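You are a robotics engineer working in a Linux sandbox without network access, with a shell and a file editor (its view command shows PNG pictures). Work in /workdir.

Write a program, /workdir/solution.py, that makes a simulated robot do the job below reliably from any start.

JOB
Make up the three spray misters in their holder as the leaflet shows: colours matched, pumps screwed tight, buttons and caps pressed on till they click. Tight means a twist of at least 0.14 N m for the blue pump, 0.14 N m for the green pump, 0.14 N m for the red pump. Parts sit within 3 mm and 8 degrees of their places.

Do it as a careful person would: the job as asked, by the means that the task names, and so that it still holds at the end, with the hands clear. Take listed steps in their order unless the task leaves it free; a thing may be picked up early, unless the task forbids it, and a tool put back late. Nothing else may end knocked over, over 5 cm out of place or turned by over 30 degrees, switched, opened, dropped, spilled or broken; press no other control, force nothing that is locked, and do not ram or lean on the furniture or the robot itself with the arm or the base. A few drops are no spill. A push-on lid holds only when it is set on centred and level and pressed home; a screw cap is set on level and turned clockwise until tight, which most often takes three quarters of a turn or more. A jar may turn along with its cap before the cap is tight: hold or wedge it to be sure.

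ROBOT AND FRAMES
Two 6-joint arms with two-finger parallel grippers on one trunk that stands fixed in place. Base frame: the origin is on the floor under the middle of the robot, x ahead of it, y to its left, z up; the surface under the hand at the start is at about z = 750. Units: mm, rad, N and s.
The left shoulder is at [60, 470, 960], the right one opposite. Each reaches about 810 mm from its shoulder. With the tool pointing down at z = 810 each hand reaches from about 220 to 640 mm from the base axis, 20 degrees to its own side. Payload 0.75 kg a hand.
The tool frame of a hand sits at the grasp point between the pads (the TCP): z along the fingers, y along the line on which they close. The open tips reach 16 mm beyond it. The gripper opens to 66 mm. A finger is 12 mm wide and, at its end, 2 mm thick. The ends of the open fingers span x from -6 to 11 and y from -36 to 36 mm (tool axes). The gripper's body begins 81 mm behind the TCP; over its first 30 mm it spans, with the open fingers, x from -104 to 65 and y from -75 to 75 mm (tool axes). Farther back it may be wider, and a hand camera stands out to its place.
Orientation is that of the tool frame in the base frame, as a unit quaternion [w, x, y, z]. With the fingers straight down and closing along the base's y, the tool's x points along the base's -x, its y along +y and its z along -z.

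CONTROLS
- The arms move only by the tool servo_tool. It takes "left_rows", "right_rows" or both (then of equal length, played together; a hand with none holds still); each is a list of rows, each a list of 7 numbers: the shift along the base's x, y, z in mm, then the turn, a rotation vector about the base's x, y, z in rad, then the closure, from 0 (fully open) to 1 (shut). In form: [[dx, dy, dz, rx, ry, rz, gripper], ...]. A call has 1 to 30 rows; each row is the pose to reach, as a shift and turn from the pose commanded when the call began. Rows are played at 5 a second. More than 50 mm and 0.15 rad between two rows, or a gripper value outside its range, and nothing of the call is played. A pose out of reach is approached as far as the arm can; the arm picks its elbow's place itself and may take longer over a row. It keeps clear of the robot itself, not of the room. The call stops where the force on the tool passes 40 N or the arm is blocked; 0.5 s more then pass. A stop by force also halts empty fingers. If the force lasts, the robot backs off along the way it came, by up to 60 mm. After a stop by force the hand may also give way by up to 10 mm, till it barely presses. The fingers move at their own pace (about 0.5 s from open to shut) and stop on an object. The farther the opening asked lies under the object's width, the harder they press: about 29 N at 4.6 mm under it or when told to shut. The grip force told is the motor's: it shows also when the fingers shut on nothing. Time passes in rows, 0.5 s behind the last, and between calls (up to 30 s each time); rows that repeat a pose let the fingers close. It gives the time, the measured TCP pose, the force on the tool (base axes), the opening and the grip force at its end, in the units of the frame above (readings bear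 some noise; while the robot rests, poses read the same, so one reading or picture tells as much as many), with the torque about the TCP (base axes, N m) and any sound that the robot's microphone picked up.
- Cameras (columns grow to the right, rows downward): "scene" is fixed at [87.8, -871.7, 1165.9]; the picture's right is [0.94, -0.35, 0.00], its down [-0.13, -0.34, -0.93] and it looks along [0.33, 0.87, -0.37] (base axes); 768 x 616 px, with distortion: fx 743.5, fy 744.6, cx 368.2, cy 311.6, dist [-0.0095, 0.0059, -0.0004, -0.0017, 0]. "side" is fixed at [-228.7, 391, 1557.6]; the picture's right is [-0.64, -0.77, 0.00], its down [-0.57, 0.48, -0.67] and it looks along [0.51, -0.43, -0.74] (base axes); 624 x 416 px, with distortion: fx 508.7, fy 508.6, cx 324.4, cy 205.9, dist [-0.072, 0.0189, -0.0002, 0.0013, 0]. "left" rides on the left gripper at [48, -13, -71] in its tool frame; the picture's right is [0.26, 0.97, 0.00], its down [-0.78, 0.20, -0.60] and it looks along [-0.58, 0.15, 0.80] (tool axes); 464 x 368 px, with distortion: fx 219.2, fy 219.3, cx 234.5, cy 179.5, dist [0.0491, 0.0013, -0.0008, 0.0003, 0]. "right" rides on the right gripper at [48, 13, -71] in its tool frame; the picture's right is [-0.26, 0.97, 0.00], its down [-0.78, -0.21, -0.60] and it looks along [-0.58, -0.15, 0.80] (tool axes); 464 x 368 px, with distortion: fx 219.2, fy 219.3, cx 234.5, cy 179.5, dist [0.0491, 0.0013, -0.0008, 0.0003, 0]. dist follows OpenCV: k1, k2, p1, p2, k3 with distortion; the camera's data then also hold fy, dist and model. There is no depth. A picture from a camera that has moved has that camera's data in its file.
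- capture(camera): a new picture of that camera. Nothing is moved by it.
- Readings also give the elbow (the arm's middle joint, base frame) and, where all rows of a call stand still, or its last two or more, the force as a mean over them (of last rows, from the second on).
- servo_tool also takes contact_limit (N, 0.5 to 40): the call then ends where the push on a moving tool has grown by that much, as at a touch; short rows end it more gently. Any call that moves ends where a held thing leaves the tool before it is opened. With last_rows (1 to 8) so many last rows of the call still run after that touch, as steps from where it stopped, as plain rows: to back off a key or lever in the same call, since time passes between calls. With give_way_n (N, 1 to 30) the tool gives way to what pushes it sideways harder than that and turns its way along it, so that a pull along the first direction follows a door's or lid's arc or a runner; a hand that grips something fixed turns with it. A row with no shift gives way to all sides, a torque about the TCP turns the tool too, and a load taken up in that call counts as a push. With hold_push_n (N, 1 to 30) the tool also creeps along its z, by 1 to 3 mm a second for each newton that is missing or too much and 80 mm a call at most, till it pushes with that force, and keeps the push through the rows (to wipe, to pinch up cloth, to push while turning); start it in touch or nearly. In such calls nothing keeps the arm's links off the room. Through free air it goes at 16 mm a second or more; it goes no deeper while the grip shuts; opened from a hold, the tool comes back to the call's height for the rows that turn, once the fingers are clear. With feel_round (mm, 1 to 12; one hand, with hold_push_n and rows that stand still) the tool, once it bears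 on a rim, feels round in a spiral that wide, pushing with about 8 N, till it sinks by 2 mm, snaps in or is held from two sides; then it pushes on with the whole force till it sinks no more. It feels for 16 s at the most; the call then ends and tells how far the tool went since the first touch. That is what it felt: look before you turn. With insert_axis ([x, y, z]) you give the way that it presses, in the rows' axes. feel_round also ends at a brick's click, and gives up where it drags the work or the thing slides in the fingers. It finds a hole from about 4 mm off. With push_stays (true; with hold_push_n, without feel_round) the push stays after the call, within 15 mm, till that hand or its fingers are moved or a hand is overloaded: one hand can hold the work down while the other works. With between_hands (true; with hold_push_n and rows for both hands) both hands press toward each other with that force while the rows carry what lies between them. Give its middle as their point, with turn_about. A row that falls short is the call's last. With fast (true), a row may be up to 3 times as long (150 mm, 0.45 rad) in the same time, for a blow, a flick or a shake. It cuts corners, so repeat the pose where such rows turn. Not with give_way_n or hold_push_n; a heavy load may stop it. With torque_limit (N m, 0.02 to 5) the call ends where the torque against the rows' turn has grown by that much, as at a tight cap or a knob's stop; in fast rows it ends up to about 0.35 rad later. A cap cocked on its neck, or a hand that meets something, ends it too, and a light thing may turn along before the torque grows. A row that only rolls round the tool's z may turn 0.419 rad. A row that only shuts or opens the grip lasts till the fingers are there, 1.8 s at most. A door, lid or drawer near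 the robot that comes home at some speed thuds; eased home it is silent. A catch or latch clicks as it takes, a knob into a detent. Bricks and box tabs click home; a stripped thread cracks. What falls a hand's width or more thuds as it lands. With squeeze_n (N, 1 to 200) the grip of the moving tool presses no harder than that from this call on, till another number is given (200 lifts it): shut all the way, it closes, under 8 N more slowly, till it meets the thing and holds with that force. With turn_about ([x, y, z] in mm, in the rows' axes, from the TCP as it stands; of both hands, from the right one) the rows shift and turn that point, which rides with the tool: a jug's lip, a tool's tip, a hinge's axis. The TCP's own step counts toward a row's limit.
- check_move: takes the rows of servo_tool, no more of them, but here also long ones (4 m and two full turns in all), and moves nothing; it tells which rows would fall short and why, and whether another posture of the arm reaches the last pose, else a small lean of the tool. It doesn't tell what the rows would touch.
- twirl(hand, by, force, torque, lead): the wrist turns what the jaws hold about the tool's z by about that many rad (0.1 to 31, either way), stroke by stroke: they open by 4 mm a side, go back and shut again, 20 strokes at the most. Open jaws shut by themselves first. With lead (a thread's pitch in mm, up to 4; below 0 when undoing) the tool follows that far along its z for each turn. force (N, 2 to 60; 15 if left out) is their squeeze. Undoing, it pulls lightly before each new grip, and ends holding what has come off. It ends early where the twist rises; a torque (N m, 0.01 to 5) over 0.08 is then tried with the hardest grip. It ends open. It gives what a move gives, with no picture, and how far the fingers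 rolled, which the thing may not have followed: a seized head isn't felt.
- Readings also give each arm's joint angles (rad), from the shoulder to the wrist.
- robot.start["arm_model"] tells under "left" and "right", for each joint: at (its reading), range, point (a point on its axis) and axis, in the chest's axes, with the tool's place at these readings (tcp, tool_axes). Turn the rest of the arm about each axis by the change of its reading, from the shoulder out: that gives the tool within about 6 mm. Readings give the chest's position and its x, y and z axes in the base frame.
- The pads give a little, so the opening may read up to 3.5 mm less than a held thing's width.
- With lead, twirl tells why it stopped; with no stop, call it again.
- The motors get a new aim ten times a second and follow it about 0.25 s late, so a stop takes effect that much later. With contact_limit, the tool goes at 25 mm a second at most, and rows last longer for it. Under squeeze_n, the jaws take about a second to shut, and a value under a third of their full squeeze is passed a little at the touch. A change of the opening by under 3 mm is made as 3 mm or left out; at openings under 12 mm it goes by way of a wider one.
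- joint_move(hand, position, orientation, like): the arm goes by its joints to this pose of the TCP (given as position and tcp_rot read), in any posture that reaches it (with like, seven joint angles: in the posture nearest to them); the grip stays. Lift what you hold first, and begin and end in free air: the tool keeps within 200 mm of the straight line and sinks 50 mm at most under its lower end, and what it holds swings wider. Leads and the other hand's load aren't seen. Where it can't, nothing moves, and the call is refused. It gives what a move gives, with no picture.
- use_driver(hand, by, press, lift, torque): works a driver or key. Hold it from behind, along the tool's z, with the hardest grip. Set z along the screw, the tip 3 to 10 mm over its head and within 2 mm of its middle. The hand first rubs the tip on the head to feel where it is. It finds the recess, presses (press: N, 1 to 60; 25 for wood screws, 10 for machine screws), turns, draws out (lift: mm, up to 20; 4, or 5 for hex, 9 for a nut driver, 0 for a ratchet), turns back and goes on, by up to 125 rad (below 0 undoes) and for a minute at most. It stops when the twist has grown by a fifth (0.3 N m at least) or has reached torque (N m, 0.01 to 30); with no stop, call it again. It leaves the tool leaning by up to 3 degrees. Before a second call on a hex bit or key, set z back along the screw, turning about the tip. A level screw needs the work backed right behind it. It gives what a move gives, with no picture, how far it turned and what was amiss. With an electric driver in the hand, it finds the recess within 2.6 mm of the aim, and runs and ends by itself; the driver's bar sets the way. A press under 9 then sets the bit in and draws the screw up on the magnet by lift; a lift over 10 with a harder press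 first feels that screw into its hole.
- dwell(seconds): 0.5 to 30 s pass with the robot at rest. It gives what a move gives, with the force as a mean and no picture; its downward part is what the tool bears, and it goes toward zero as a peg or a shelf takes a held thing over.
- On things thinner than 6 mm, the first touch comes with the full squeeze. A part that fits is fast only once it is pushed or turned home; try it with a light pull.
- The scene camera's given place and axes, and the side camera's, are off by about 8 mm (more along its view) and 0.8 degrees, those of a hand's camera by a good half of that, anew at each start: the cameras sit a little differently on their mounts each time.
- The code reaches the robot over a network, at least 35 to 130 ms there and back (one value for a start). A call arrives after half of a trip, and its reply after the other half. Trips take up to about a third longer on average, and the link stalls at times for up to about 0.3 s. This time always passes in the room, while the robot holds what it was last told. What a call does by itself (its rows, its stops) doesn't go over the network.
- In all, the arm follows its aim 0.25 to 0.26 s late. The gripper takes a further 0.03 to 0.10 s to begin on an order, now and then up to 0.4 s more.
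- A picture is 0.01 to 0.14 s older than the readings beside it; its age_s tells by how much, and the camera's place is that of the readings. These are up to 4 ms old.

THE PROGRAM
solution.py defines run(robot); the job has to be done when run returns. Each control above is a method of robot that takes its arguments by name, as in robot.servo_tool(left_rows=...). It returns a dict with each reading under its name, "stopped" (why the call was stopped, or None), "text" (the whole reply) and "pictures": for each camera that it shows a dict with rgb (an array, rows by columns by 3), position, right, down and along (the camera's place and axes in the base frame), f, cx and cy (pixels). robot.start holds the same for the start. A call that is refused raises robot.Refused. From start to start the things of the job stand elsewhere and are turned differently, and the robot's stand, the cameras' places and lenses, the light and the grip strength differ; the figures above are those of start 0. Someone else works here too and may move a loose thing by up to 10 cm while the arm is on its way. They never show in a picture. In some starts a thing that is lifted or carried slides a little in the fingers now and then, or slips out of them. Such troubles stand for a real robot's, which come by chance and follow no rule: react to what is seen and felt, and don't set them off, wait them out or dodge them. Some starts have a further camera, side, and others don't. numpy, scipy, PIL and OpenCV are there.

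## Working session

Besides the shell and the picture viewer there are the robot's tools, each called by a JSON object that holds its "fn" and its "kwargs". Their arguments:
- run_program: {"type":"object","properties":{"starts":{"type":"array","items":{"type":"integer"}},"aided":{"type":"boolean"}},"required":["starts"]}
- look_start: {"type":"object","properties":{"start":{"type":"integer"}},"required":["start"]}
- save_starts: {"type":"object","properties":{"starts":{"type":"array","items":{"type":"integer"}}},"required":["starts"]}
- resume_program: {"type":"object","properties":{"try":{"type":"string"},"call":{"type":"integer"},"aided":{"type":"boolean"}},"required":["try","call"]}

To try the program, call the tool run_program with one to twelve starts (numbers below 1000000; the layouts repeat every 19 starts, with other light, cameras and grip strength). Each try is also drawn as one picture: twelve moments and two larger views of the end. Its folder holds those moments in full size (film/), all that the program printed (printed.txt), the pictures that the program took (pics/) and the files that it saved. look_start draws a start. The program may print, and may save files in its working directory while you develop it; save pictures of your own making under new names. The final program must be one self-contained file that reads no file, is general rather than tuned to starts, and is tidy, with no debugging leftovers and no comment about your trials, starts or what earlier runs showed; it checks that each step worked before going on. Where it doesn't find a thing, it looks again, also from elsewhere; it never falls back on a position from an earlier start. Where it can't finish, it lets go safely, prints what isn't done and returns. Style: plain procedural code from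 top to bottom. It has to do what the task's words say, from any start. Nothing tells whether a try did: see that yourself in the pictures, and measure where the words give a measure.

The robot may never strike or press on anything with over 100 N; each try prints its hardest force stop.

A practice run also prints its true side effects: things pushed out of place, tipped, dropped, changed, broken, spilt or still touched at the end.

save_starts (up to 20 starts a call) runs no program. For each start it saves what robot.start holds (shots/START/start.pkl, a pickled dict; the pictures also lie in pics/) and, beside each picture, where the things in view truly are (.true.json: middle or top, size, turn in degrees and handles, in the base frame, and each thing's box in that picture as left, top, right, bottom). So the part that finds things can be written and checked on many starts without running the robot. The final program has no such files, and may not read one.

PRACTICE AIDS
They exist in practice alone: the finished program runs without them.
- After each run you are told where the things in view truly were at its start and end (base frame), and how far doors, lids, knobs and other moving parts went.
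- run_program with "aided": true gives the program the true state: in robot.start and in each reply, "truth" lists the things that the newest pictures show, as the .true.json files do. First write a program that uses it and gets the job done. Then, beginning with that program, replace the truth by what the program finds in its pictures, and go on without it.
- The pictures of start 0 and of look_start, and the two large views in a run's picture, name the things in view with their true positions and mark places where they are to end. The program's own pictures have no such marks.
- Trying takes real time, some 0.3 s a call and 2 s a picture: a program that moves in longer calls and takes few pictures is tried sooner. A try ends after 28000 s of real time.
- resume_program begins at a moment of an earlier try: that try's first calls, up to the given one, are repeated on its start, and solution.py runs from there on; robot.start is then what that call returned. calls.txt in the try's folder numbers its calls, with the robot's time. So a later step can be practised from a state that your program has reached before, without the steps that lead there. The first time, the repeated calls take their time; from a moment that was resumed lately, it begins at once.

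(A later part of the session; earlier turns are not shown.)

View /workdir/v/m.png

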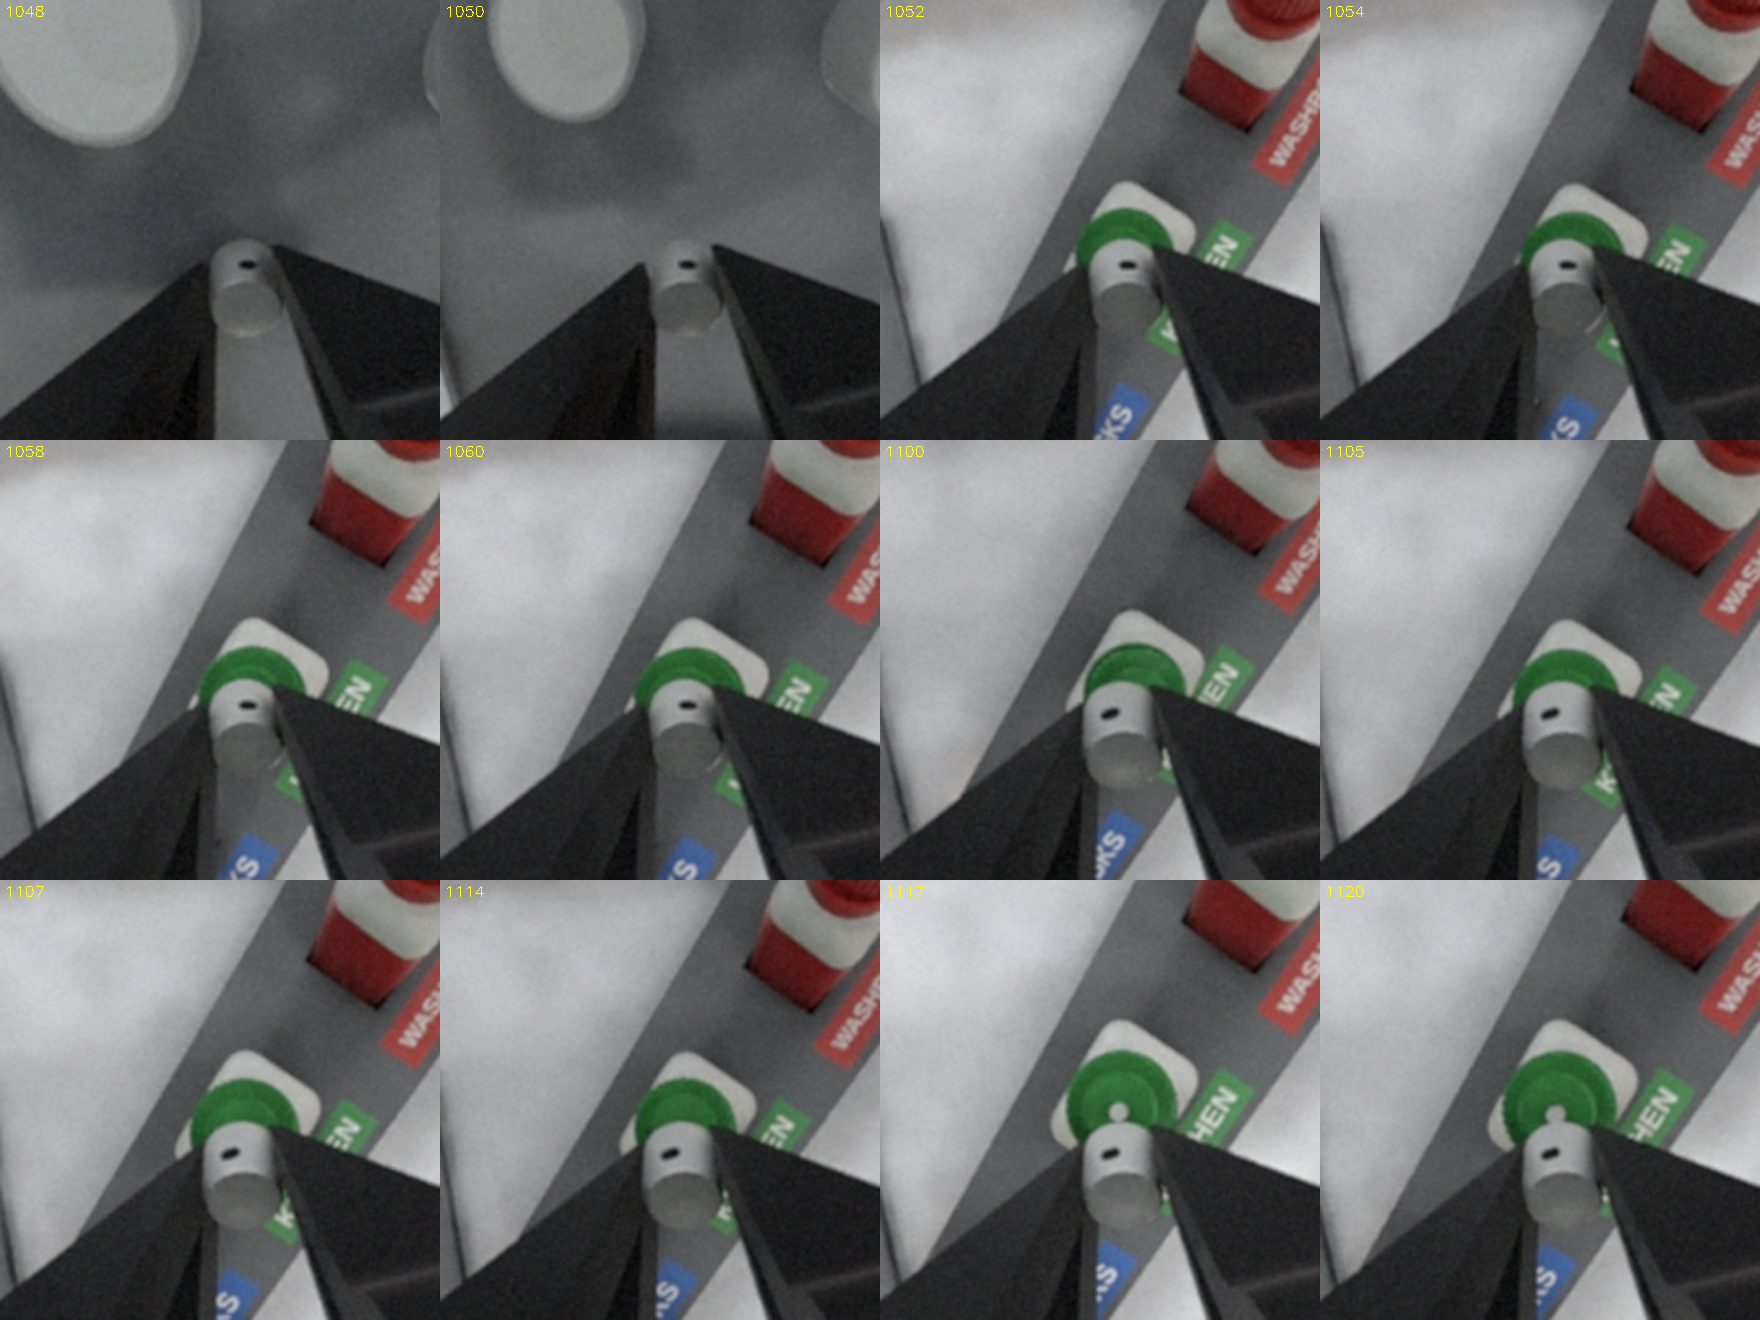

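```bash
cd /workdir; wc -l src/*.py; cat src/d_look.py
```

```text
  109 src/a_geo.py
  133 src/b_est.py
  223 src/c_vis.py
  275 src/d_look.py
  214 src/e_move.py
  154 src/f_survey.py
  356 src/g_ops.py
  239 src/h_holder.py
  176 src/i_job.py
 1879 total
# ---------------------------------------------------------------- matching outlines to pictures

ON_TRAY = np.array([30., 30., .7, .004, .004, .2])
SLID_ON_TOP = np.array([3., 3., 0., 0., 0., .04])
SLID_IN_HAND = np.array([2., .3, 3., .02, .08, .06])
EDGE_ERROR = np.diag(np.r_[[.15] * 3, [.004] * 3] ** 2)
GUESS_ERROR = np.diag(np.square([2, 2, 6, .03, .03, .08]))
GOOD_SUPPORT = .55


def root_of(thing):
    return thing if thing.parent is None else root_of(thing.parent)


def visible_edges(world, view, kind, colour, T, thing=None):
    """The edges of a thing at T that this view can show, and their share of all its edges."""
    camera = camera_of(view.hand)
    eye = camera[:3, 3]
    edges = outline(kind, colour, apply(inv(T), eye), thing is not None and thing.parent is not None)
    if kind == 'bottle' and thing is not None and thing is view.hand.held:
        closing = thing.T[1, :3]
        shape = np.diag([1 + BULGE, 1 + BULGE, 1]) - (SQUASH + BULGE) * np.outer(closing, closing)
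        edges[:, :3], edges[:, 3:6] = edges[:, :3] @ shape, unit(edges[:, 3:6] @ shape)
    points = apply(T, edges[:, :3])
    beside = apply(T, edges[:, :3] + 1.2 * edges[:, 6:9])
    seen = apply(inv(camera), points)
    free = (seen[:, 2] > 20) & (sample(view.blind, pixels(view.hand.lens, seen)[None])[0] == 0)
    clear = np.ones(len(edges), bool)
    covers = [(kind, colour, T, -.4)] * (kind not in ('bottle', 'ring'))
    for other in world.things if free.any() else []:
        if other is not thing:
            joined = other.kind == 'holder' or thing is not None and root_of(other) is root_of(thing)
            covers.append((other.kind, other.colour, place_of(other), -.4 if joined else 1.))
    for other, shade, at, grow in covers:
        if np.linalg.norm(at[:2, 3] - T[:2, 3]) < 260:
            for solid in solids(other):
                free &= ~hidden(solid, apply(inv(at), eye), apply(inv(at), points), grow)
                if kind == 'pump' and other in ('pump', 'ring') and shade == colour:
                    clear &= (edges[:, 9] != colour) | ~hidden(solid, apply(inv(at), eye), apply(inv(at), 2 * beside - eye), 0.)
    return edges[free & clear], edges[free & clear, 10].sum() / max(edges[clear, 10].sum(), 1.)


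def contrast(view, at, normal, edges):
    """How well each of many placings of an outline lies on edges of the picture, from -1 to 1."""
    fall = sample(view.image, at - 1.2 * normal) - sample(view.image, at + 1.2 * normal)
    fall = fall[:, np.arange(len(edges)), np.minimum(edges[:, 9], GREY).astype(int)]
    fall = np.where(edges[:, 9] == EITHER, np.abs(fall), fall)
    weight = (sample(view.blind, at) == 0) * edges[:, 10]
    return (np.tanh(fall / 16) * weight).sum(1) / np.maximum(weight.sum(1), .7 * edges[:, 10].sum())


def match(view, T, edges, cov):
    """Fits edges to the picture, starting from T with this uncertainty.

    Gives the step found, the information and gradient that the picture holds on it, and the share of edges met.
    """
    lens, camera = view.hand.lens, camera_of(view.hand)
    step, shift, reaches = np.zeros(6), np.zeros(2), None
    while reaches != []:
        now = nudged(T, step)
        at, normal, gain = in_picture(lens, inv(camera) @ now, edges)
        gain = gain @ camera[:3, :3].T
        J = np.c_[gain, np.cross(edges[:, :3] @ now[:3, :3].T, gain)]
        if reaches is None:
            spread = np.sqrt(np.percentile(np.einsum('ni,ij,nj->n', J, cov, J), 90)) + .5
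            reaches = [8, 8, 6, 4, 3, 2, 2] if spread > 8 and len(edges) > 100 else [4, 4, 3, 2, 2]
            span = min(round(2 * spread), 30)
            shifts = 1.5 * np.mgrid[-span:span + 1, -span:span + 1].reshape(2, -1).T
            few = slice(None, None, len(edges) // 100 + 1)
            score = contrast(view, at[few] + shifts[:, None], normal[few], edges[few])
            shift = shifts[(score - .02 * (shifts ** 2).sum(1) / spread ** 2).argmax()]
        reach = reaches.pop(0)
        miss, clear = find_edges(view.image, at + shift, normal, edges[:, 9], reach)
        weight = clear * edges[:, 10] / (1 + (4 * miss / reach) ** 2) / (reach / 4) ** 2
        info, pull = J.T * weight @ J, J.T * weight @ (miss + normal @ shift + J @ step)
        step, shift = cov @ np.linalg.solve(np.eye(6) + info @ cov, pull), np.zeros(2)
    return step, info, pull, np.average((clear > .25) & (np.abs(miss) < .9), weights=edges[:, 10])


def picture_error(thing, ray):
    """A held part looks the same in every picture, so each further one tells less of its distance and lean."""
    if root_of(thing).kind != 'hand':
        return EDGE_ERROR
    depth = np.r_[unit(ray) * 14 / GRIP_WIDTH[thing.kind], 0, 0, 0]
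    return EDGE_ERROR + (np.outer(depth, depth) + np.diag([0, 0, 0, 1, 1, 1]) * .012 ** 2) * (1 + thing.hits) ** 2


def between_pads(part, T):
    """Whether the fingers could hold a part that lies at T in the hand."""
    x, y, z = apply(T, GRIP_HEIGHT[part.kind] * UP) - PAD
    return abs(y) < 2.5 and np.hypot(x, z) < (12 if part.kind == 'bottle' else 9)


def observe(world, view, thing):
    """Measures one thing in a picture. Its support is left None where too little of it can be seen."""
    T, F = locate(world, thing)
    edges, share = visible_edges(world, view, thing.kind, thing.colour, T, thing)
    thing.support, ray = None, T[:3, 3] - camera_of(view.hand)[:3, 3]
    if len(edges) < 12 or share < (.07 if thing.kind == 'holder' else .3) or np.linalg.norm(ray) > 520:
        return
    tool, G = locate(world, view.hand)
    F = F - carried(T[:3, 3] - tool[:3, 3]) @ G
    slide = SLID_IN_HAND if root_of(thing).kind == 'hand' else SLID_ON_TOP * (1 if thing.parent is None else .3)
    loose = thing.parent if thing.fast else thing
    cov, slack = F @ world.cov @ F.T, F[:, loose.states] * slide ** 2 @ F[:, loose.states].T
    step, info, pull, thing.support = match(view, T, edges, cov + slack + EDGE_ERROR)
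    if thing is view.hand.held and not between_pads(thing, inv(tool) @ nudged(T, step)):
        thing.support = min(thing.support, GOOD_SUPPORT - .05)
    if thing.support < GOOD_SUPPORT:
        thing.misses += thing.support < .35 and np.linalg.norm(ray) < 400
        return

    def misfit(prior):
        prior = prior + picture_error(thing, ray)
        A = np.eye(6) + info @ prior
        return np.linalg.slogdet(A)[1] - pull @ prior @ np.linalg.solve(A, pull)

    if misfit(cov) > misfit(cov + slack) + 12:
        loosen(world, loose, slide)
        cov, thing.hits = cov + slack, thing.hits * (thing is not view.hand.held)
    gain = world.cov @ F.T @ np.linalg.inv(np.eye(6) + info @ (cov + picture_error(thing, ray)))
    world.cov = world.cov - gain @ info @ F @ world.cov
    world.cov = (world.cov + world.cov.T) / 2
    correct(world, gain @ pull)
    thing.hits, thing.misses = thing.hits + 1, 0


def find_in_hand(world, view):
    """Tries whether the held part has pivoted or slid between the pads.

    A pose counts by the edges met, less half of those missed. A clear cap shows what lies behind it, so it needs the best proof.
    """
    part, tool = view.hand.held, place_of(view.hand)
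    spread = both(tool[:3, :3]) * SLID_IN_HAND * [1, 1, 1.5, 1, .4, 1]
    whole = visible_edges(world, view, part.kind, part.colour, tool @ part.T, part)[0][:, 10].sum()
    best, found = max(1.5 * part.support - .5 + .18, .7 if part.kind == 'cap' else .5), None
    for angle in np.radians(np.arange(-30, 31, 3)):
        T = tool @ pose(PAD, rot([0, angle, 0])) @ pose(-PAD) @ part.T
        edges, _ = visible_edges(world, view, part.kind, part.colour, T, part)
        if len(edges) >= 12:
            step, _, _, support = match(view, T, edges, spread @ spread.T + EDGE_ERROR)
            score = (1.5 * support - .5) * min(1, edges[:, 10].sum() / whole) - .2 * abs(angle)
            if score > best and between_pads(part, inv(tool) @ nudged(T, step)):
                best, found = score, inv(tool) @ nudged(T, step)
    if found is not None:
        D('PIVOT', nm(part), part.support, best, between(part.T, found) * [1, 1, 1, 57, 57, 57])
        reset(world, part, found, SLID_IN_HAND, view.hand)
        part.hits = 0
        observe(world, view, part)


def try_quarter_turn(world, view, bottle):
    """The long and the short side of a loose bottle are easily taken for each other."""
    T = bottle.T @ pose(R=rot(np.pi / 2 * UP))
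    edges, share = visible_edges(world, view, bottle.kind, bottle.colour, T, bottle)
    if share > .4 and match(view, T, edges, GUESS_ERROR)[3] > max(bottle.support + .2, .75):
        D('QUARTER', nm(bottle), bottle.support)
        reset(world, bottle, T, ON_TRAY, None)
        observe(world, view, bottle)


def study(world, view):
    """Measures all known things in a picture, the most telling first."""
    order = ['holder', 'bottle', 'pump', 'ring', 'tube', 'button', 'cap']
    for thing in sorted((t for t in world.things if t.kind in order), key=lambda t: order.index(t.kind)):
        observe(world, view, thing)
        if thing.support is not None and thing.support < .7:
            if thing is view.hand.held:
                find_in_hand(world, view)
            elif thing.kind == 'bottle' and thing.parent is None:
                try_quarter_turn(world, view, thing)
    return view


def look(world, hand):
    return study(world, take_picture(world, hand))


def seen(thing):
    return thing.support is not None and thing.support >= GOOD_SUPPORT


def gone(things):
    """Whether the last picture shows the place of these things without any of them."""
    supports = [t.support for t in things if t.support is not None]
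    return bool(supports) and max(supports) < .3


# ---------------------------------------------------------------- finding things

def spots_on_level(view, z):
    """A point of the level z for every other pixel, as far as the table's working part goes."""
    lens, camera = view.hand.lens, camera_of(view.hand)
    v, u = np.nonzero(view.blind[::2, ::2] == 0)
    rays = np.c_[(2 * u - lens['cx']) / lens['f'], (2 * v - lens['cy']) / lens['fy'], np.ones(len(u))] @ camera[:3, :3].T
    rays = rays[unit(rays)[:, 2] < -.45]
    spots = camera[:3, 3] + rays * (z - camera[2, 3]) / rays[:, 2:]
    return spots[(spots[:, 0] > 150) & (spots[:, 0] < 720) & (np.abs(spots[:, 1]) < 680)]


def round_guesses(view, kind, colour, foot):
    """The likeliest places of an upright round part whose foot is at this height."""
    lens, camera = view.hand.lens, camera_of(view.hand)
    top = DRUMS[kind][-1][2]
    if camera[2, 3] < foot + top + 30:
        return []
    spots = spots_on_level(view, foot + top)[:32000] - top * UP
    edges = outline(kind, colour, np.array([150., 0., 400.]))
    edges = edges[::len(edges) // 30 + 1]
    ahead = unit((camera[:3, 3] - spots) * [1, 1, 0])
    axes = np.stack([ahead, np.cross(UP, ahead), 0 * ahead + UP], 1) @ camera[:3, :3]
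    axes, origins = axes.astype(np.float32), apply(inv(camera), spots).astype(np.float32)[:, None]
    at, along, out = [pixels(lens, origins + points.astype(np.float32) @ axes)
                      for points in (edges[:, :3], edges[:, :3] + .5 * edges[:, 3:6], edges[:, :3] + .5 * edges[:, 6:9])]
    normal = unit(along - at)[..., ::-1] * np.float32([1, -1])
    score = contrast(view, at, normal * np.sign((normal * (out - at)).sum(-1, keepdims=True)), edges) if len(spots) else []
    guesses = []
    while len(guesses) < 5 and len(spots) and score.max() > .35:
        guesses.append(pose(spots[score.argmax()]))
        score[np.linalg.norm(spots - guesses[-1][:3, 3], axis=1) < 20] = 0
    return guesses


def sleeve_guess(world, view, T):
    """The colour and pose of the bottle whose neck was found at T."""
    best = (0., None, T)
    for colour in COLOURS:
        for yaw in np.radians(np.arange(0, 180, 6)):
            turned = T @ pose(R=rot(yaw * UP))
            edges = np.vstack(sleeve_outline(apply(inv(turned), camera_of(view.hand)[:3, 3]), colour))
            at, normal, _ = in_picture(view.hand.lens, inv(camera_of(view.hand)) @ turned, edges)
            score = contrast(view, at[None], normal[None], edges)[0] if len(edges) else 0
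            if score > best[0]:
                best = (score, colour, turned)
    return best[1:]


def holder_guesses(view):
    """Two poses of the holder for each patch of colour that has a label's size."""
    grid = np.stack([*np.meshgrid(np.arange(150, 720, 2.), np.arange(-450, 450, 2.)), np.full((450, 285), TABLE + HOLDER_SIZE[2])], -1)
    at = pixels(view.hand.lens, apply(inv(camera_of(view.hand)), grid))
    level = cv2.blur(sample(view.image, at), (3, 3)) * (sample(view.blind, at) == 0)[..., None]
    guesses = []
    for colour, x in POCKET_X.items():
        for least in 8, 16:
            patches = ((level[..., colour] > least) & (level[..., :3].argmax(2) == colour)).astype(np.uint8)
            patches = cv2.morphologyEx(patches, cv2.MORPH_CLOSE, np.ones((3, 3), np.uint8))
            for contour in cv2.findContours(patches, cv2.RETR_EXTERNAL, cv2.CHAIN_APPROX_SIMPLE)[0]:
                middle, size, angle = cv2.minAreaRect(2. * contour.astype(np.float32))
                if 55 < max(size) < 92 and 12 < min(size) < 32:
                    for yaw in np.radians(angle + 90 * (size[1] > size[0]) + np.array([0, 180])):
                        guesses.append(pose(grid[0, 0] * [1, 1, 0] + [*middle, TABLE], rot(yaw * UP)) @ pose([-x, -LABEL_Y, 0]))
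    return guesses


def candidates(world, view, kind, colour):
    """Unknown things of a kind in this view as (support, colour, pose), the clearest first."""
    foot = dict(holder=TABLE, tube=760.5).get(kind, TRAY)
    if kind == 'holder':
        guesses = [(None, T) for T in holder_guesses(view)]
    elif kind == 'bottle':
        guesses = [sleeve_guess(world, view, T) for T in round_guesses(view, kind, None, foot)]
        guesses = [(c, T) for c, T in guesses if c is not None and colour in (c, None)]
    else:
        guesses = [(colour, T) for T in round_guesses(view, kind, colour, foot)]
    found = []
    for colour, T in guesses:
        edges, share = visible_edges(world, view, kind, colour, T)
        if share > (.4 if kind in ('holder', 'bottle') else .6):
            step, _, _, support = match(view, T, edges, np.diag(np.square([6, 6, 12, .04, .04, .06])) if kind == 'holder' else GUESS_ERROR)
            if support > GOOD_SUPPORT + .1:
                found.append((support, colour, nudged(T, step * [0, 0, 0, 0, 0, 1])))
    return sorted(found, key=lambda f: -f[0])
```

```bash
cd /workdir; cat src/g_ops.py
```

```text
# ---------------------------------------------------------------- choosing the hand's poses

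GRIP_HEIGHT = dict(bottle=110., ring=8.6, tube=112., pump=10.5, button=12.5, cap=20.)
GRIP_WIDTH = dict(bottle=24., ring=35., tube=23., pump=29.4, button=13.6, cap=23.)
# The height of a part's foot in its bottle's frame, or a bottle's in the holder's.
SEAT = dict(bottle=12., ring=94., tube=7.5, pump=105.5, button=136., cap=124.5)
# Heights over the seat: where the part begins to go in, down to which it is led, and above which a stop is a miss.
ENTRY = dict(bottle=22., ring=26., tube=113., pump=17., button=7., cap=27.)
REST = dict(bottle=0., ring=1., tube=7.5, pump=4., button=1., cap=1.5)
STUCK = dict(bottle=9., ring=12., tube=24., pump=11., button=4., cap=5.5)
# Where a part is aimed in one try after another: along the camera's way, which pictures tell worst, and across it.
ASIDES = [(0., 0.), (0., 0.), (.9, 0.), (-.9, 0.), (0., .8), (0., -.8), (1.7, 0.), (-1.7, 0.)]
ANY_TURN, HALF_TURNS = np.radians(np.arange(0, 360, 15)), np.array([0, np.pi])


def gripper_points(gap):
    def box(x, y, z):
        return np.mgrid[x[0]:x[1]:complex(0, 2 + abs(x[1] - x[0]) // 12), y[0]:y[1]:complex(0, 2 + abs(y[1] - y[0]) // 12), z:z:1j].reshape(3, -1).T

    points = [box((-24, 24), (-75, 75), -81), box((35, 66), (-32, 32), -72), box((35, 66), (-32, 32), -92),
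              box((-104, -50), (-24, 24), -88), box((-28, 28), (-30, 30), -135)]
    for side in -1, 1:
        for k in np.linspace(0, 1, 7):
            points.append(box((-2 - 22 * k, 8 + 16 * k), (side * gap / 2, side * (gap / 2 + 3 + 32 * k)), 16 - 68 * k))
    return np.vstack(points)


def clearance(world, points, but):
    """How near these points come to the robot's beam or to any known thing but those named."""
    least = min(50., np.maximum(points[:, 0] - BEAM_FRONT, points[:, 2] - BEAM_TOP).min())
    for thing in world.things:
        at = place_of(thing)
        if all(thing is not b for b in but) and root_of(thing).kind != 'hand' and np.linalg.norm(at[:2, 3] - points[0, :2]) < 350:
            p = apply(inv(at), points)
            for size, z0, z1 in solids(thing.kind):
                aside = np.hypot(p[:, 0], p[:, 1]) - size if np.isscalar(size) else (np.abs(p[:, :2]) - size).max(1)
                least = min(least, np.maximum(aside, p[:, 2] - z1).min())
    return least


def swivel_of(hand, T):
    return wrapped(heading(T[:3, 1]) - np.pi / 2 - heading(T[:3, 3] - hand.shoulder))


def usable(world, hand, poses, lift, gap, but, margin=.18):
    """The indices of the poses that the hand reaches, also that far above, without meeting anything; the easiest first."""
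    points = gripper_points(gap)
    room = [clearance(world, apply(T, points), but) for T in poses]
    for k in np.argsort([abs(swivel_of(hand, T)) + max(0, 14 - r) / 6 for T, r in zip(poses, room)]):
        if room[k] > 20 * margin and all(joints_for(hand, raised(poses[k], height), margin) is not None for height in (lift, 0)):
            yield k


def grip_point(thing):
    return apply(place_of(thing), GRIP_HEIGHT[thing.kind] * UP)


def grip_pose(part, azimuth, tilt):
    """A pump is taken on the axis that the wrist rolls about."""
    return hand_pose(grip_point(part), azimuth, tilt) @ pose([2.5 * (part.kind == 'pump'), 0, 0])


def seat_of(world, kind, colour):
    """What a part sits on, and its pose there."""
    if kind == 'bottle':
        return world.holder, pose([POCKET_X[colour], POCKET_Y, SEAT[kind]])
    return world.fitted['bottle', colour], pose(SEAT[kind] * UP)


def seat_place(world, kind, colour):
    parent, local = seat_of(world, kind, colour)
    return place_of(parent) @ local


def stack_on(world, parent):
    return [] if parent is None or parent is world.holder else [parent] + [t for t in world.things if t.parent is parent]


def hover_of(kind):
    return ENTRY[kind] + (14. if kind == 'tube' else 24.)


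def lift_of(part):
    return 105. if part.kind == 'tube' else 45.


def turn_at_seat(world, hand, kind, colour, grasp, margin=.18):
    """The turn on its seat with which a part, lying so in the hand, is best put there; None where there is none."""
    turns = HALF_TURNS if kind == 'bottle' else ANY_TURN
    poses = [seat_place(world, kind, colour) @ pose(R=rot(turn * UP)) @ inv(grasp) for turn in turns]
    but = stack_on(world, seat_of(world, kind, colour)[0])
    return next((turns[k] for k in usable(world, hand, poses, hover_of(kind) - 8, GRIP_WIDTH[kind] + 16, but, margin)), None)


def plan_grip(world, part, colour, tilts):
    """The hand, azimuth and least tilt with which a part can be taken and put on the seat of this colour, or None."""
    for tilt in np.radians(tilts):
        for hand in sorted(world.hands, key=lambda h: np.linalg.norm(grip_point(part) - h.shoulder)):
            reach = max(np.linalg.norm((p - hand.shoulder)[:2]) for p in (grip_point(part), seat_place(world, part.kind, colour)[:3, 3]))
            if reach > 610 + 220 * np.sin(tilt):
                continue
            azimuths = ANY_TURN + heading(grip_point(part) - hand.shoulder)
            poses = [grip_pose(part, azimuth, tilt) for azimuth in azimuths]
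            for k in usable(world, hand, poses, lift_of(part), GRIP_WIDTH[part.kind] + 20, [part] + stack_on(world, part.parent)):
                if turn_at_seat(world, hand, part.kind, colour, inv(poses[k]) @ place_of(part)) is not None:
                    return hand, azimuths[k], tilt
                if part.kind != 'bottle':
                    break
    return None


# ---------------------------------------------------------------- picking and placing

def lower(world, hand, goal, point, until=0., looks=(), watch=(), longest=6., push=8.):
    """Steps down till this point of the hand is that high over its place in the pose goal(), looking at the given heights.

    It ends early at a click or where something bears the hand up with that push, and gives the height reached.
    The watched things have to stay in their places.
    """
    def height():
        return (apply(place_of(hand), point) - apply(goal(), point))[2]

    looks, behind, clicks = list(looks), 0., world.clicks
    for count in range(60):
        if looks and height() < looks[0]:
            looks = [mark for mark in looks if mark < height() - 1]
            look(world, hand)
            if gone(watch):
                raise Setback('it has been moved')
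        here, left = place_of(hand), height() - until
        if left < .6 or world.clicks > clicks:
            break
        drop, turn = min(left, np.clip(.3 * left, 1.8, longest)), between(here, goal())[3:]
        turn = turn * (left > 10 and count % 2 and np.linalg.norm(turn) > .013)
        miss = apply(goal(), point) - apply(here, point)
        step(world, hand, miss, -drop, turn, here[:3, :3] @ point)
        went = left + until - height()
        behind = max(0, behind + .85 * drop - max(went, 0))
        trace(world, hand, miss, drop, went, behind)
        if went > .7 * drop:
            hand.rub = (hand.rub + hand.force[2]) / 2
        if behind > 12 + push or hand.force[2] > push + max(0, hand.rub - 3) and went < .5 * drop:
            break
    return height()


def lift(world, hand, height):
    """Goes straight up, in steps that keep the held part on its line. It ends early at a click."""
    start, point, clicks = place_of(hand), (hand.held.T[:3, 3] + PAD) / 2, world.clicks
    move(world, hand, raised(start, 4), 3.)
    for count in range(30):
        here = place_of(hand)
        miss, turn = apply(raised(start, height), point) - apply(here, point), between(here, start)[3:]
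        if miss[2] < 3 or world.clicks > clicks:
            break
        step(world, hand, miss, min(miss[2], 5 + 3 * count, 14), turn * (count % 2 and np.linalg.norm(turn) > .013), here[:3, :3] @ point)


def take_in_hand(world, hand, part):
    """The closed fingers have centred the part and lined it up; the rest of its pose in the hand is as last seen."""
    part.home = part.parent, part.T
    T = inv(place_of(hand)) @ place_of(part)
    axis, grip = T[:3, 2], apply(T, GRIP_HEIGHT[part.kind] * UP)
    R = rot(np.cross(axis, unit(axis * [1, 0, 1]))) @ T[:3, :3]
    reset(world, part, pose(grip * [1, 0, 1] - R[:, 2] * GRIP_HEIGHT[part.kind], R), [1., .5, .8, .01, .02, .05], hand)
    hand.held, part.hits, part.misses = part, 0, 0


def pick(world, hand, part, azimuth, tilt):
    def goal():
        return grip_pose(part, azimuth, tilt)

    if part.parent is None:
        loosen(world, part, SLID_ON_TOP * [1, 1, 0, 0, 0, .5])
    part.hits, world.hint = 0, place_of(part)[:3, 3]
    view_from(world, hand, raised(goal(), 45))
    if not seen(part):
        move(world, hand, raised(goal(), 30))
        look(world, hand)
    if not part.hits:
        lose_track(world, part, 'it is not where it was')
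    hand.closure = max(0., 1 - (GRIP_WIDTH[part.kind] + 20) / OPEN)
    if lower(world, hand, goal, PAD, looks=[26, 6], watch=[part], longest=8.) > 4:
        raise Setback('something is in the way of the hand')
    # Fingers that meet a light part at full pace can shoot it away, so they first shut gently.
    for squeeze in 7., 9. if part.kind == 'tube' else 200.:
        set_fingers(world, hand, 0, squeeze)
    D('gap', hand.gap)
    if abs(hand.gap - GRIP_WIDTH[part.kind] + 1.5) > 4.5:
        set_fingers(world, hand, GRIP_WIDTH[part.kind] + 20)
        lose_track(world, part, 'the fingers have missed it')
    guided = part.kind == 'tube' or part.parent is not None
    take_in_hand(world, hand, part)
    if guided:
        lift(world, hand, lift_of(part))
    else:
        look(world, hand)
        move(world, hand, raised(place_of(hand), 25), 8.)
    look(world, hand)


def let_go(world, hand, parent, T, spread):
    part, hand.held = hand.held, None
    reset(world, part, T, spread, parent)
    set_fingers(world, hand, GRIP_WIDTH[part.kind] + 16)
    move(world, hand, raised(place_of(hand), 35), 12.)
    look(world, hand)


def put(world, hand, colour):
    """Leads the held part onto the seat of this colour, presses it home if it is a button or a cap, and lets go.

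    Where that fails the part goes back, to be gripped anew.
    """
    part, kind = hand.held, hand.held.kind
    parent, local = seat_of(world, kind, colour)
    turn = next((t for margin in (.15, .06) if (t := turn_at_seat(world, hand, kind, colour, part.T, margin)) is not None), None)
    if turn is None:
        put_back(world, hand)
        raise Setback('its seat is out of reach with this grip')
    local = local @ pose(R=rot(turn * UP))

    def goal():
        T = place_of(parent) @ local @ inv(part.T)
        return nudged(T, np.r_[aside @ [np.cross(T[:3, 1], UP), T[:3, 1]] * [1, 1, 0], 0, 0, 0])

    def miss():
        return np.hypot(*(goal() @ part.T - place_of(part))[:2, 3])

    aside, entry, clicks, snaps = np.zeros(2), ENTRY[kind], world.clicks, kind in ('button', 'cap')
    if parent is not world.holder:
        loosen(world, parent, [.3, .3, 0, .003, .003, .01])
    view = view_from(world, hand, raised(goal(), hover_of(kind)))
    stand = [world.holder] + stack_on(world, parent)
    if not any(map(seen, stand)) and any(thing.support is not None for thing in stand):
        find_holder(world, view)
        raise Setback('the holder has been moved')
    for aside in np.array(ASIDES):
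        if part.misses > 2 or joints_for(hand, raised(goal(), entry), 0.) is None:
            break
        height = lower(world, hand, goal, part.T[:3, 3], entry + 1, [entry + 14, entry + 5], stand)
        if height < entry + 3 and miss() < (6 if kind == 'tube' else 3):
            D('GATE', nm(part), round(height, 1), gate(world, hand, goal, parent))
            height = lower(world, hand, goal, part.T[:3, 3], REST[kind], [entry + 2] + [14.] * (kind == 'cap'), longest=8. if kind == 'tube' else 3.)
        D('LOWERED', nm(part), round(height, 1), hand.force, aside, round(hand.rub, 1), round(miss(), 1))
        if snaps and height < STUCK[kind] and miss() < 3 and world.clicks == clicks:
            height = lower(world, hand, goal, part.T[:3, 3], -8., longest=2., push=26.)
            D('PRESSED', round(height, 1), hand.force)
        if world.clicks == clicks if snaps else height > STUCK[kind]:
            ease(world, hand)
            if world.clicks == clicks:
                lift(world, hand, entry + 15 - height)
            if world.clicks == clicks or not snaps:
                loosen(world, part, SLID_IN_HAND / 4)
                loosen(world, parent, SLID_ON_TOP / 2)
                look(world, hand)
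                continue
            lower(world, hand, goal, part.T[:3, 3], 0.)
        part.clicked = snaps
        ease(world, hand)
        let_go(world, hand, parent, raised(local, 5. * (kind == 'pump')), [.5, .5, 2.5, .02, .02, .03])
        return
    put_back(world, hand)
    raise Setback('it does not go onto its seat')


def ease(world, hand):
    """Takes the push off, so that the hand does not plunge when it opens."""
    for _ in range(8):
        if hand.force[2] > 5:
            step(world, hand, np.zeros(3), min(hand.force[2] / 2.5, 6), np.zeros(3), PAD)


def put_back(world, hand):
    part = hand.held
    parent, T = part.home

    def goal():
        return place_of(parent) @ T @ inv(part.T)

    view_from(world, hand, raised(goal(), lift_of(part)))
    lower(world, hand, goal, part.T[:3, 3], .5)
    let_go(world, hand, parent, T, [2., 2., 1., .01, .01, .05])


# ---------------------------------------------------------------- screwing

STROKE, THREAD_PITCH = 3.8, 3.
# The twist that is aimed at and the least that counts, both with room for the wrist's friction over the 0.14 N m asked for.
TWIST, LEAST_TWIST = .25, .21


def twist_of(world, hand):
    return world.reply[hand.name + '_ft_torque'][2]


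def roll(world, hand, angle, rests=0, **options):
    """Rolls the tool clockwise about its own axis, following the thread down."""
    turns = np.linspace(0, angle, int(angle / .1) + 2)[1:]
    poses = [hand.sent @ pose([0, 0, turn * THREAD_PITCH / (2 * np.pi)], rot(turn * UP)) for turn in turns]
    send(world, hand, poses + poses[-1:] * rests, **options)


def stroke(world, hand):
    """Turns what the fingers hold by a stroke or till it resists. Gives the twist that it has then borne twice at rest."""
    lead = between(chain(hand, hand.q)[0], hand.sent)
    try:
        for _ in range(3):
            if twist_of(world, hand) < .15:
                roll(world, hand, STROKE / 3, torque_limit=.18)
        if twist_of(world, hand) < .15:
            return 0.
    except Setback as stop:
        if 'torque' not in str(stop):
            raise
        send(world, hand, [nudged(hand.sent, lead * [1, 1, 1, 1, 1, 0])] * 3)
    twists = [0., 0.]
    while len(twists) < 14 and sorted(twists)[-2] < TWIST:
        roll(world, hand, .035, 2)
        twists.append(twist_of(world, hand))
    D('TWISTS', np.array(twists[2:]) * 100)
    return sorted(twists)[-2]


def screw_tight(world, pump):
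    """Turns the pump, centred anew for each stroke, till it is down on its seat and bears the twist."""
    def effort(hand):
        return max(np.linalg.norm((grip_point(pump) - hand.shoulder)[:2]), 500 + 10 * hand.parked)

    def goal():
        return grip_pose(pump, heading(grip_point(pump) - hand.shoulder) + STROKE / 2, 0.)

    for hand in sorted(world.hands, key=effort):
        if joints_for(hand, raised(goal(), 10.)) is not None:
            break
    else:
        raise Setback('no hand reaches it upright')
    stand, borne = [world.holder] + stack_on(world, pump.parent), 0.
    for _ in range(9):
        view = view_from(world, hand, raised(goal(), 26))
        D('SCREW', hand.name, borne, pump.support, pump.T[:3, 3], true_of('pump', grip_point(pump)), holder_place(world) * [1, 1, 57.3])
        if gone(stand):
            find_holder(world, view)
            raise Setback('the holder has been moved')
        if borne >= LEAST_TWIST and seen(pump) and pump.T[2, 3] < SEAT['pump'] + 2:
            return
        hand.closure = 1 - 46 / OPEN
        if lower(world, hand, goal, PAD, looks=[16, 6], watch=stand) > 4:
            raise Setback('something is in the way of the hand')
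        set_fingers(world, hand, 0)
        borne = stroke(world, hand) if abs(hand.gap - GRIP_WIDTH['pump']) < 4.5 else 0.
        set_fingers(world, hand, 46)
        loosen(world, pump, [0, 0, 1.5, 0, 0, 0])
    raise Setback('it does not get tight')
```

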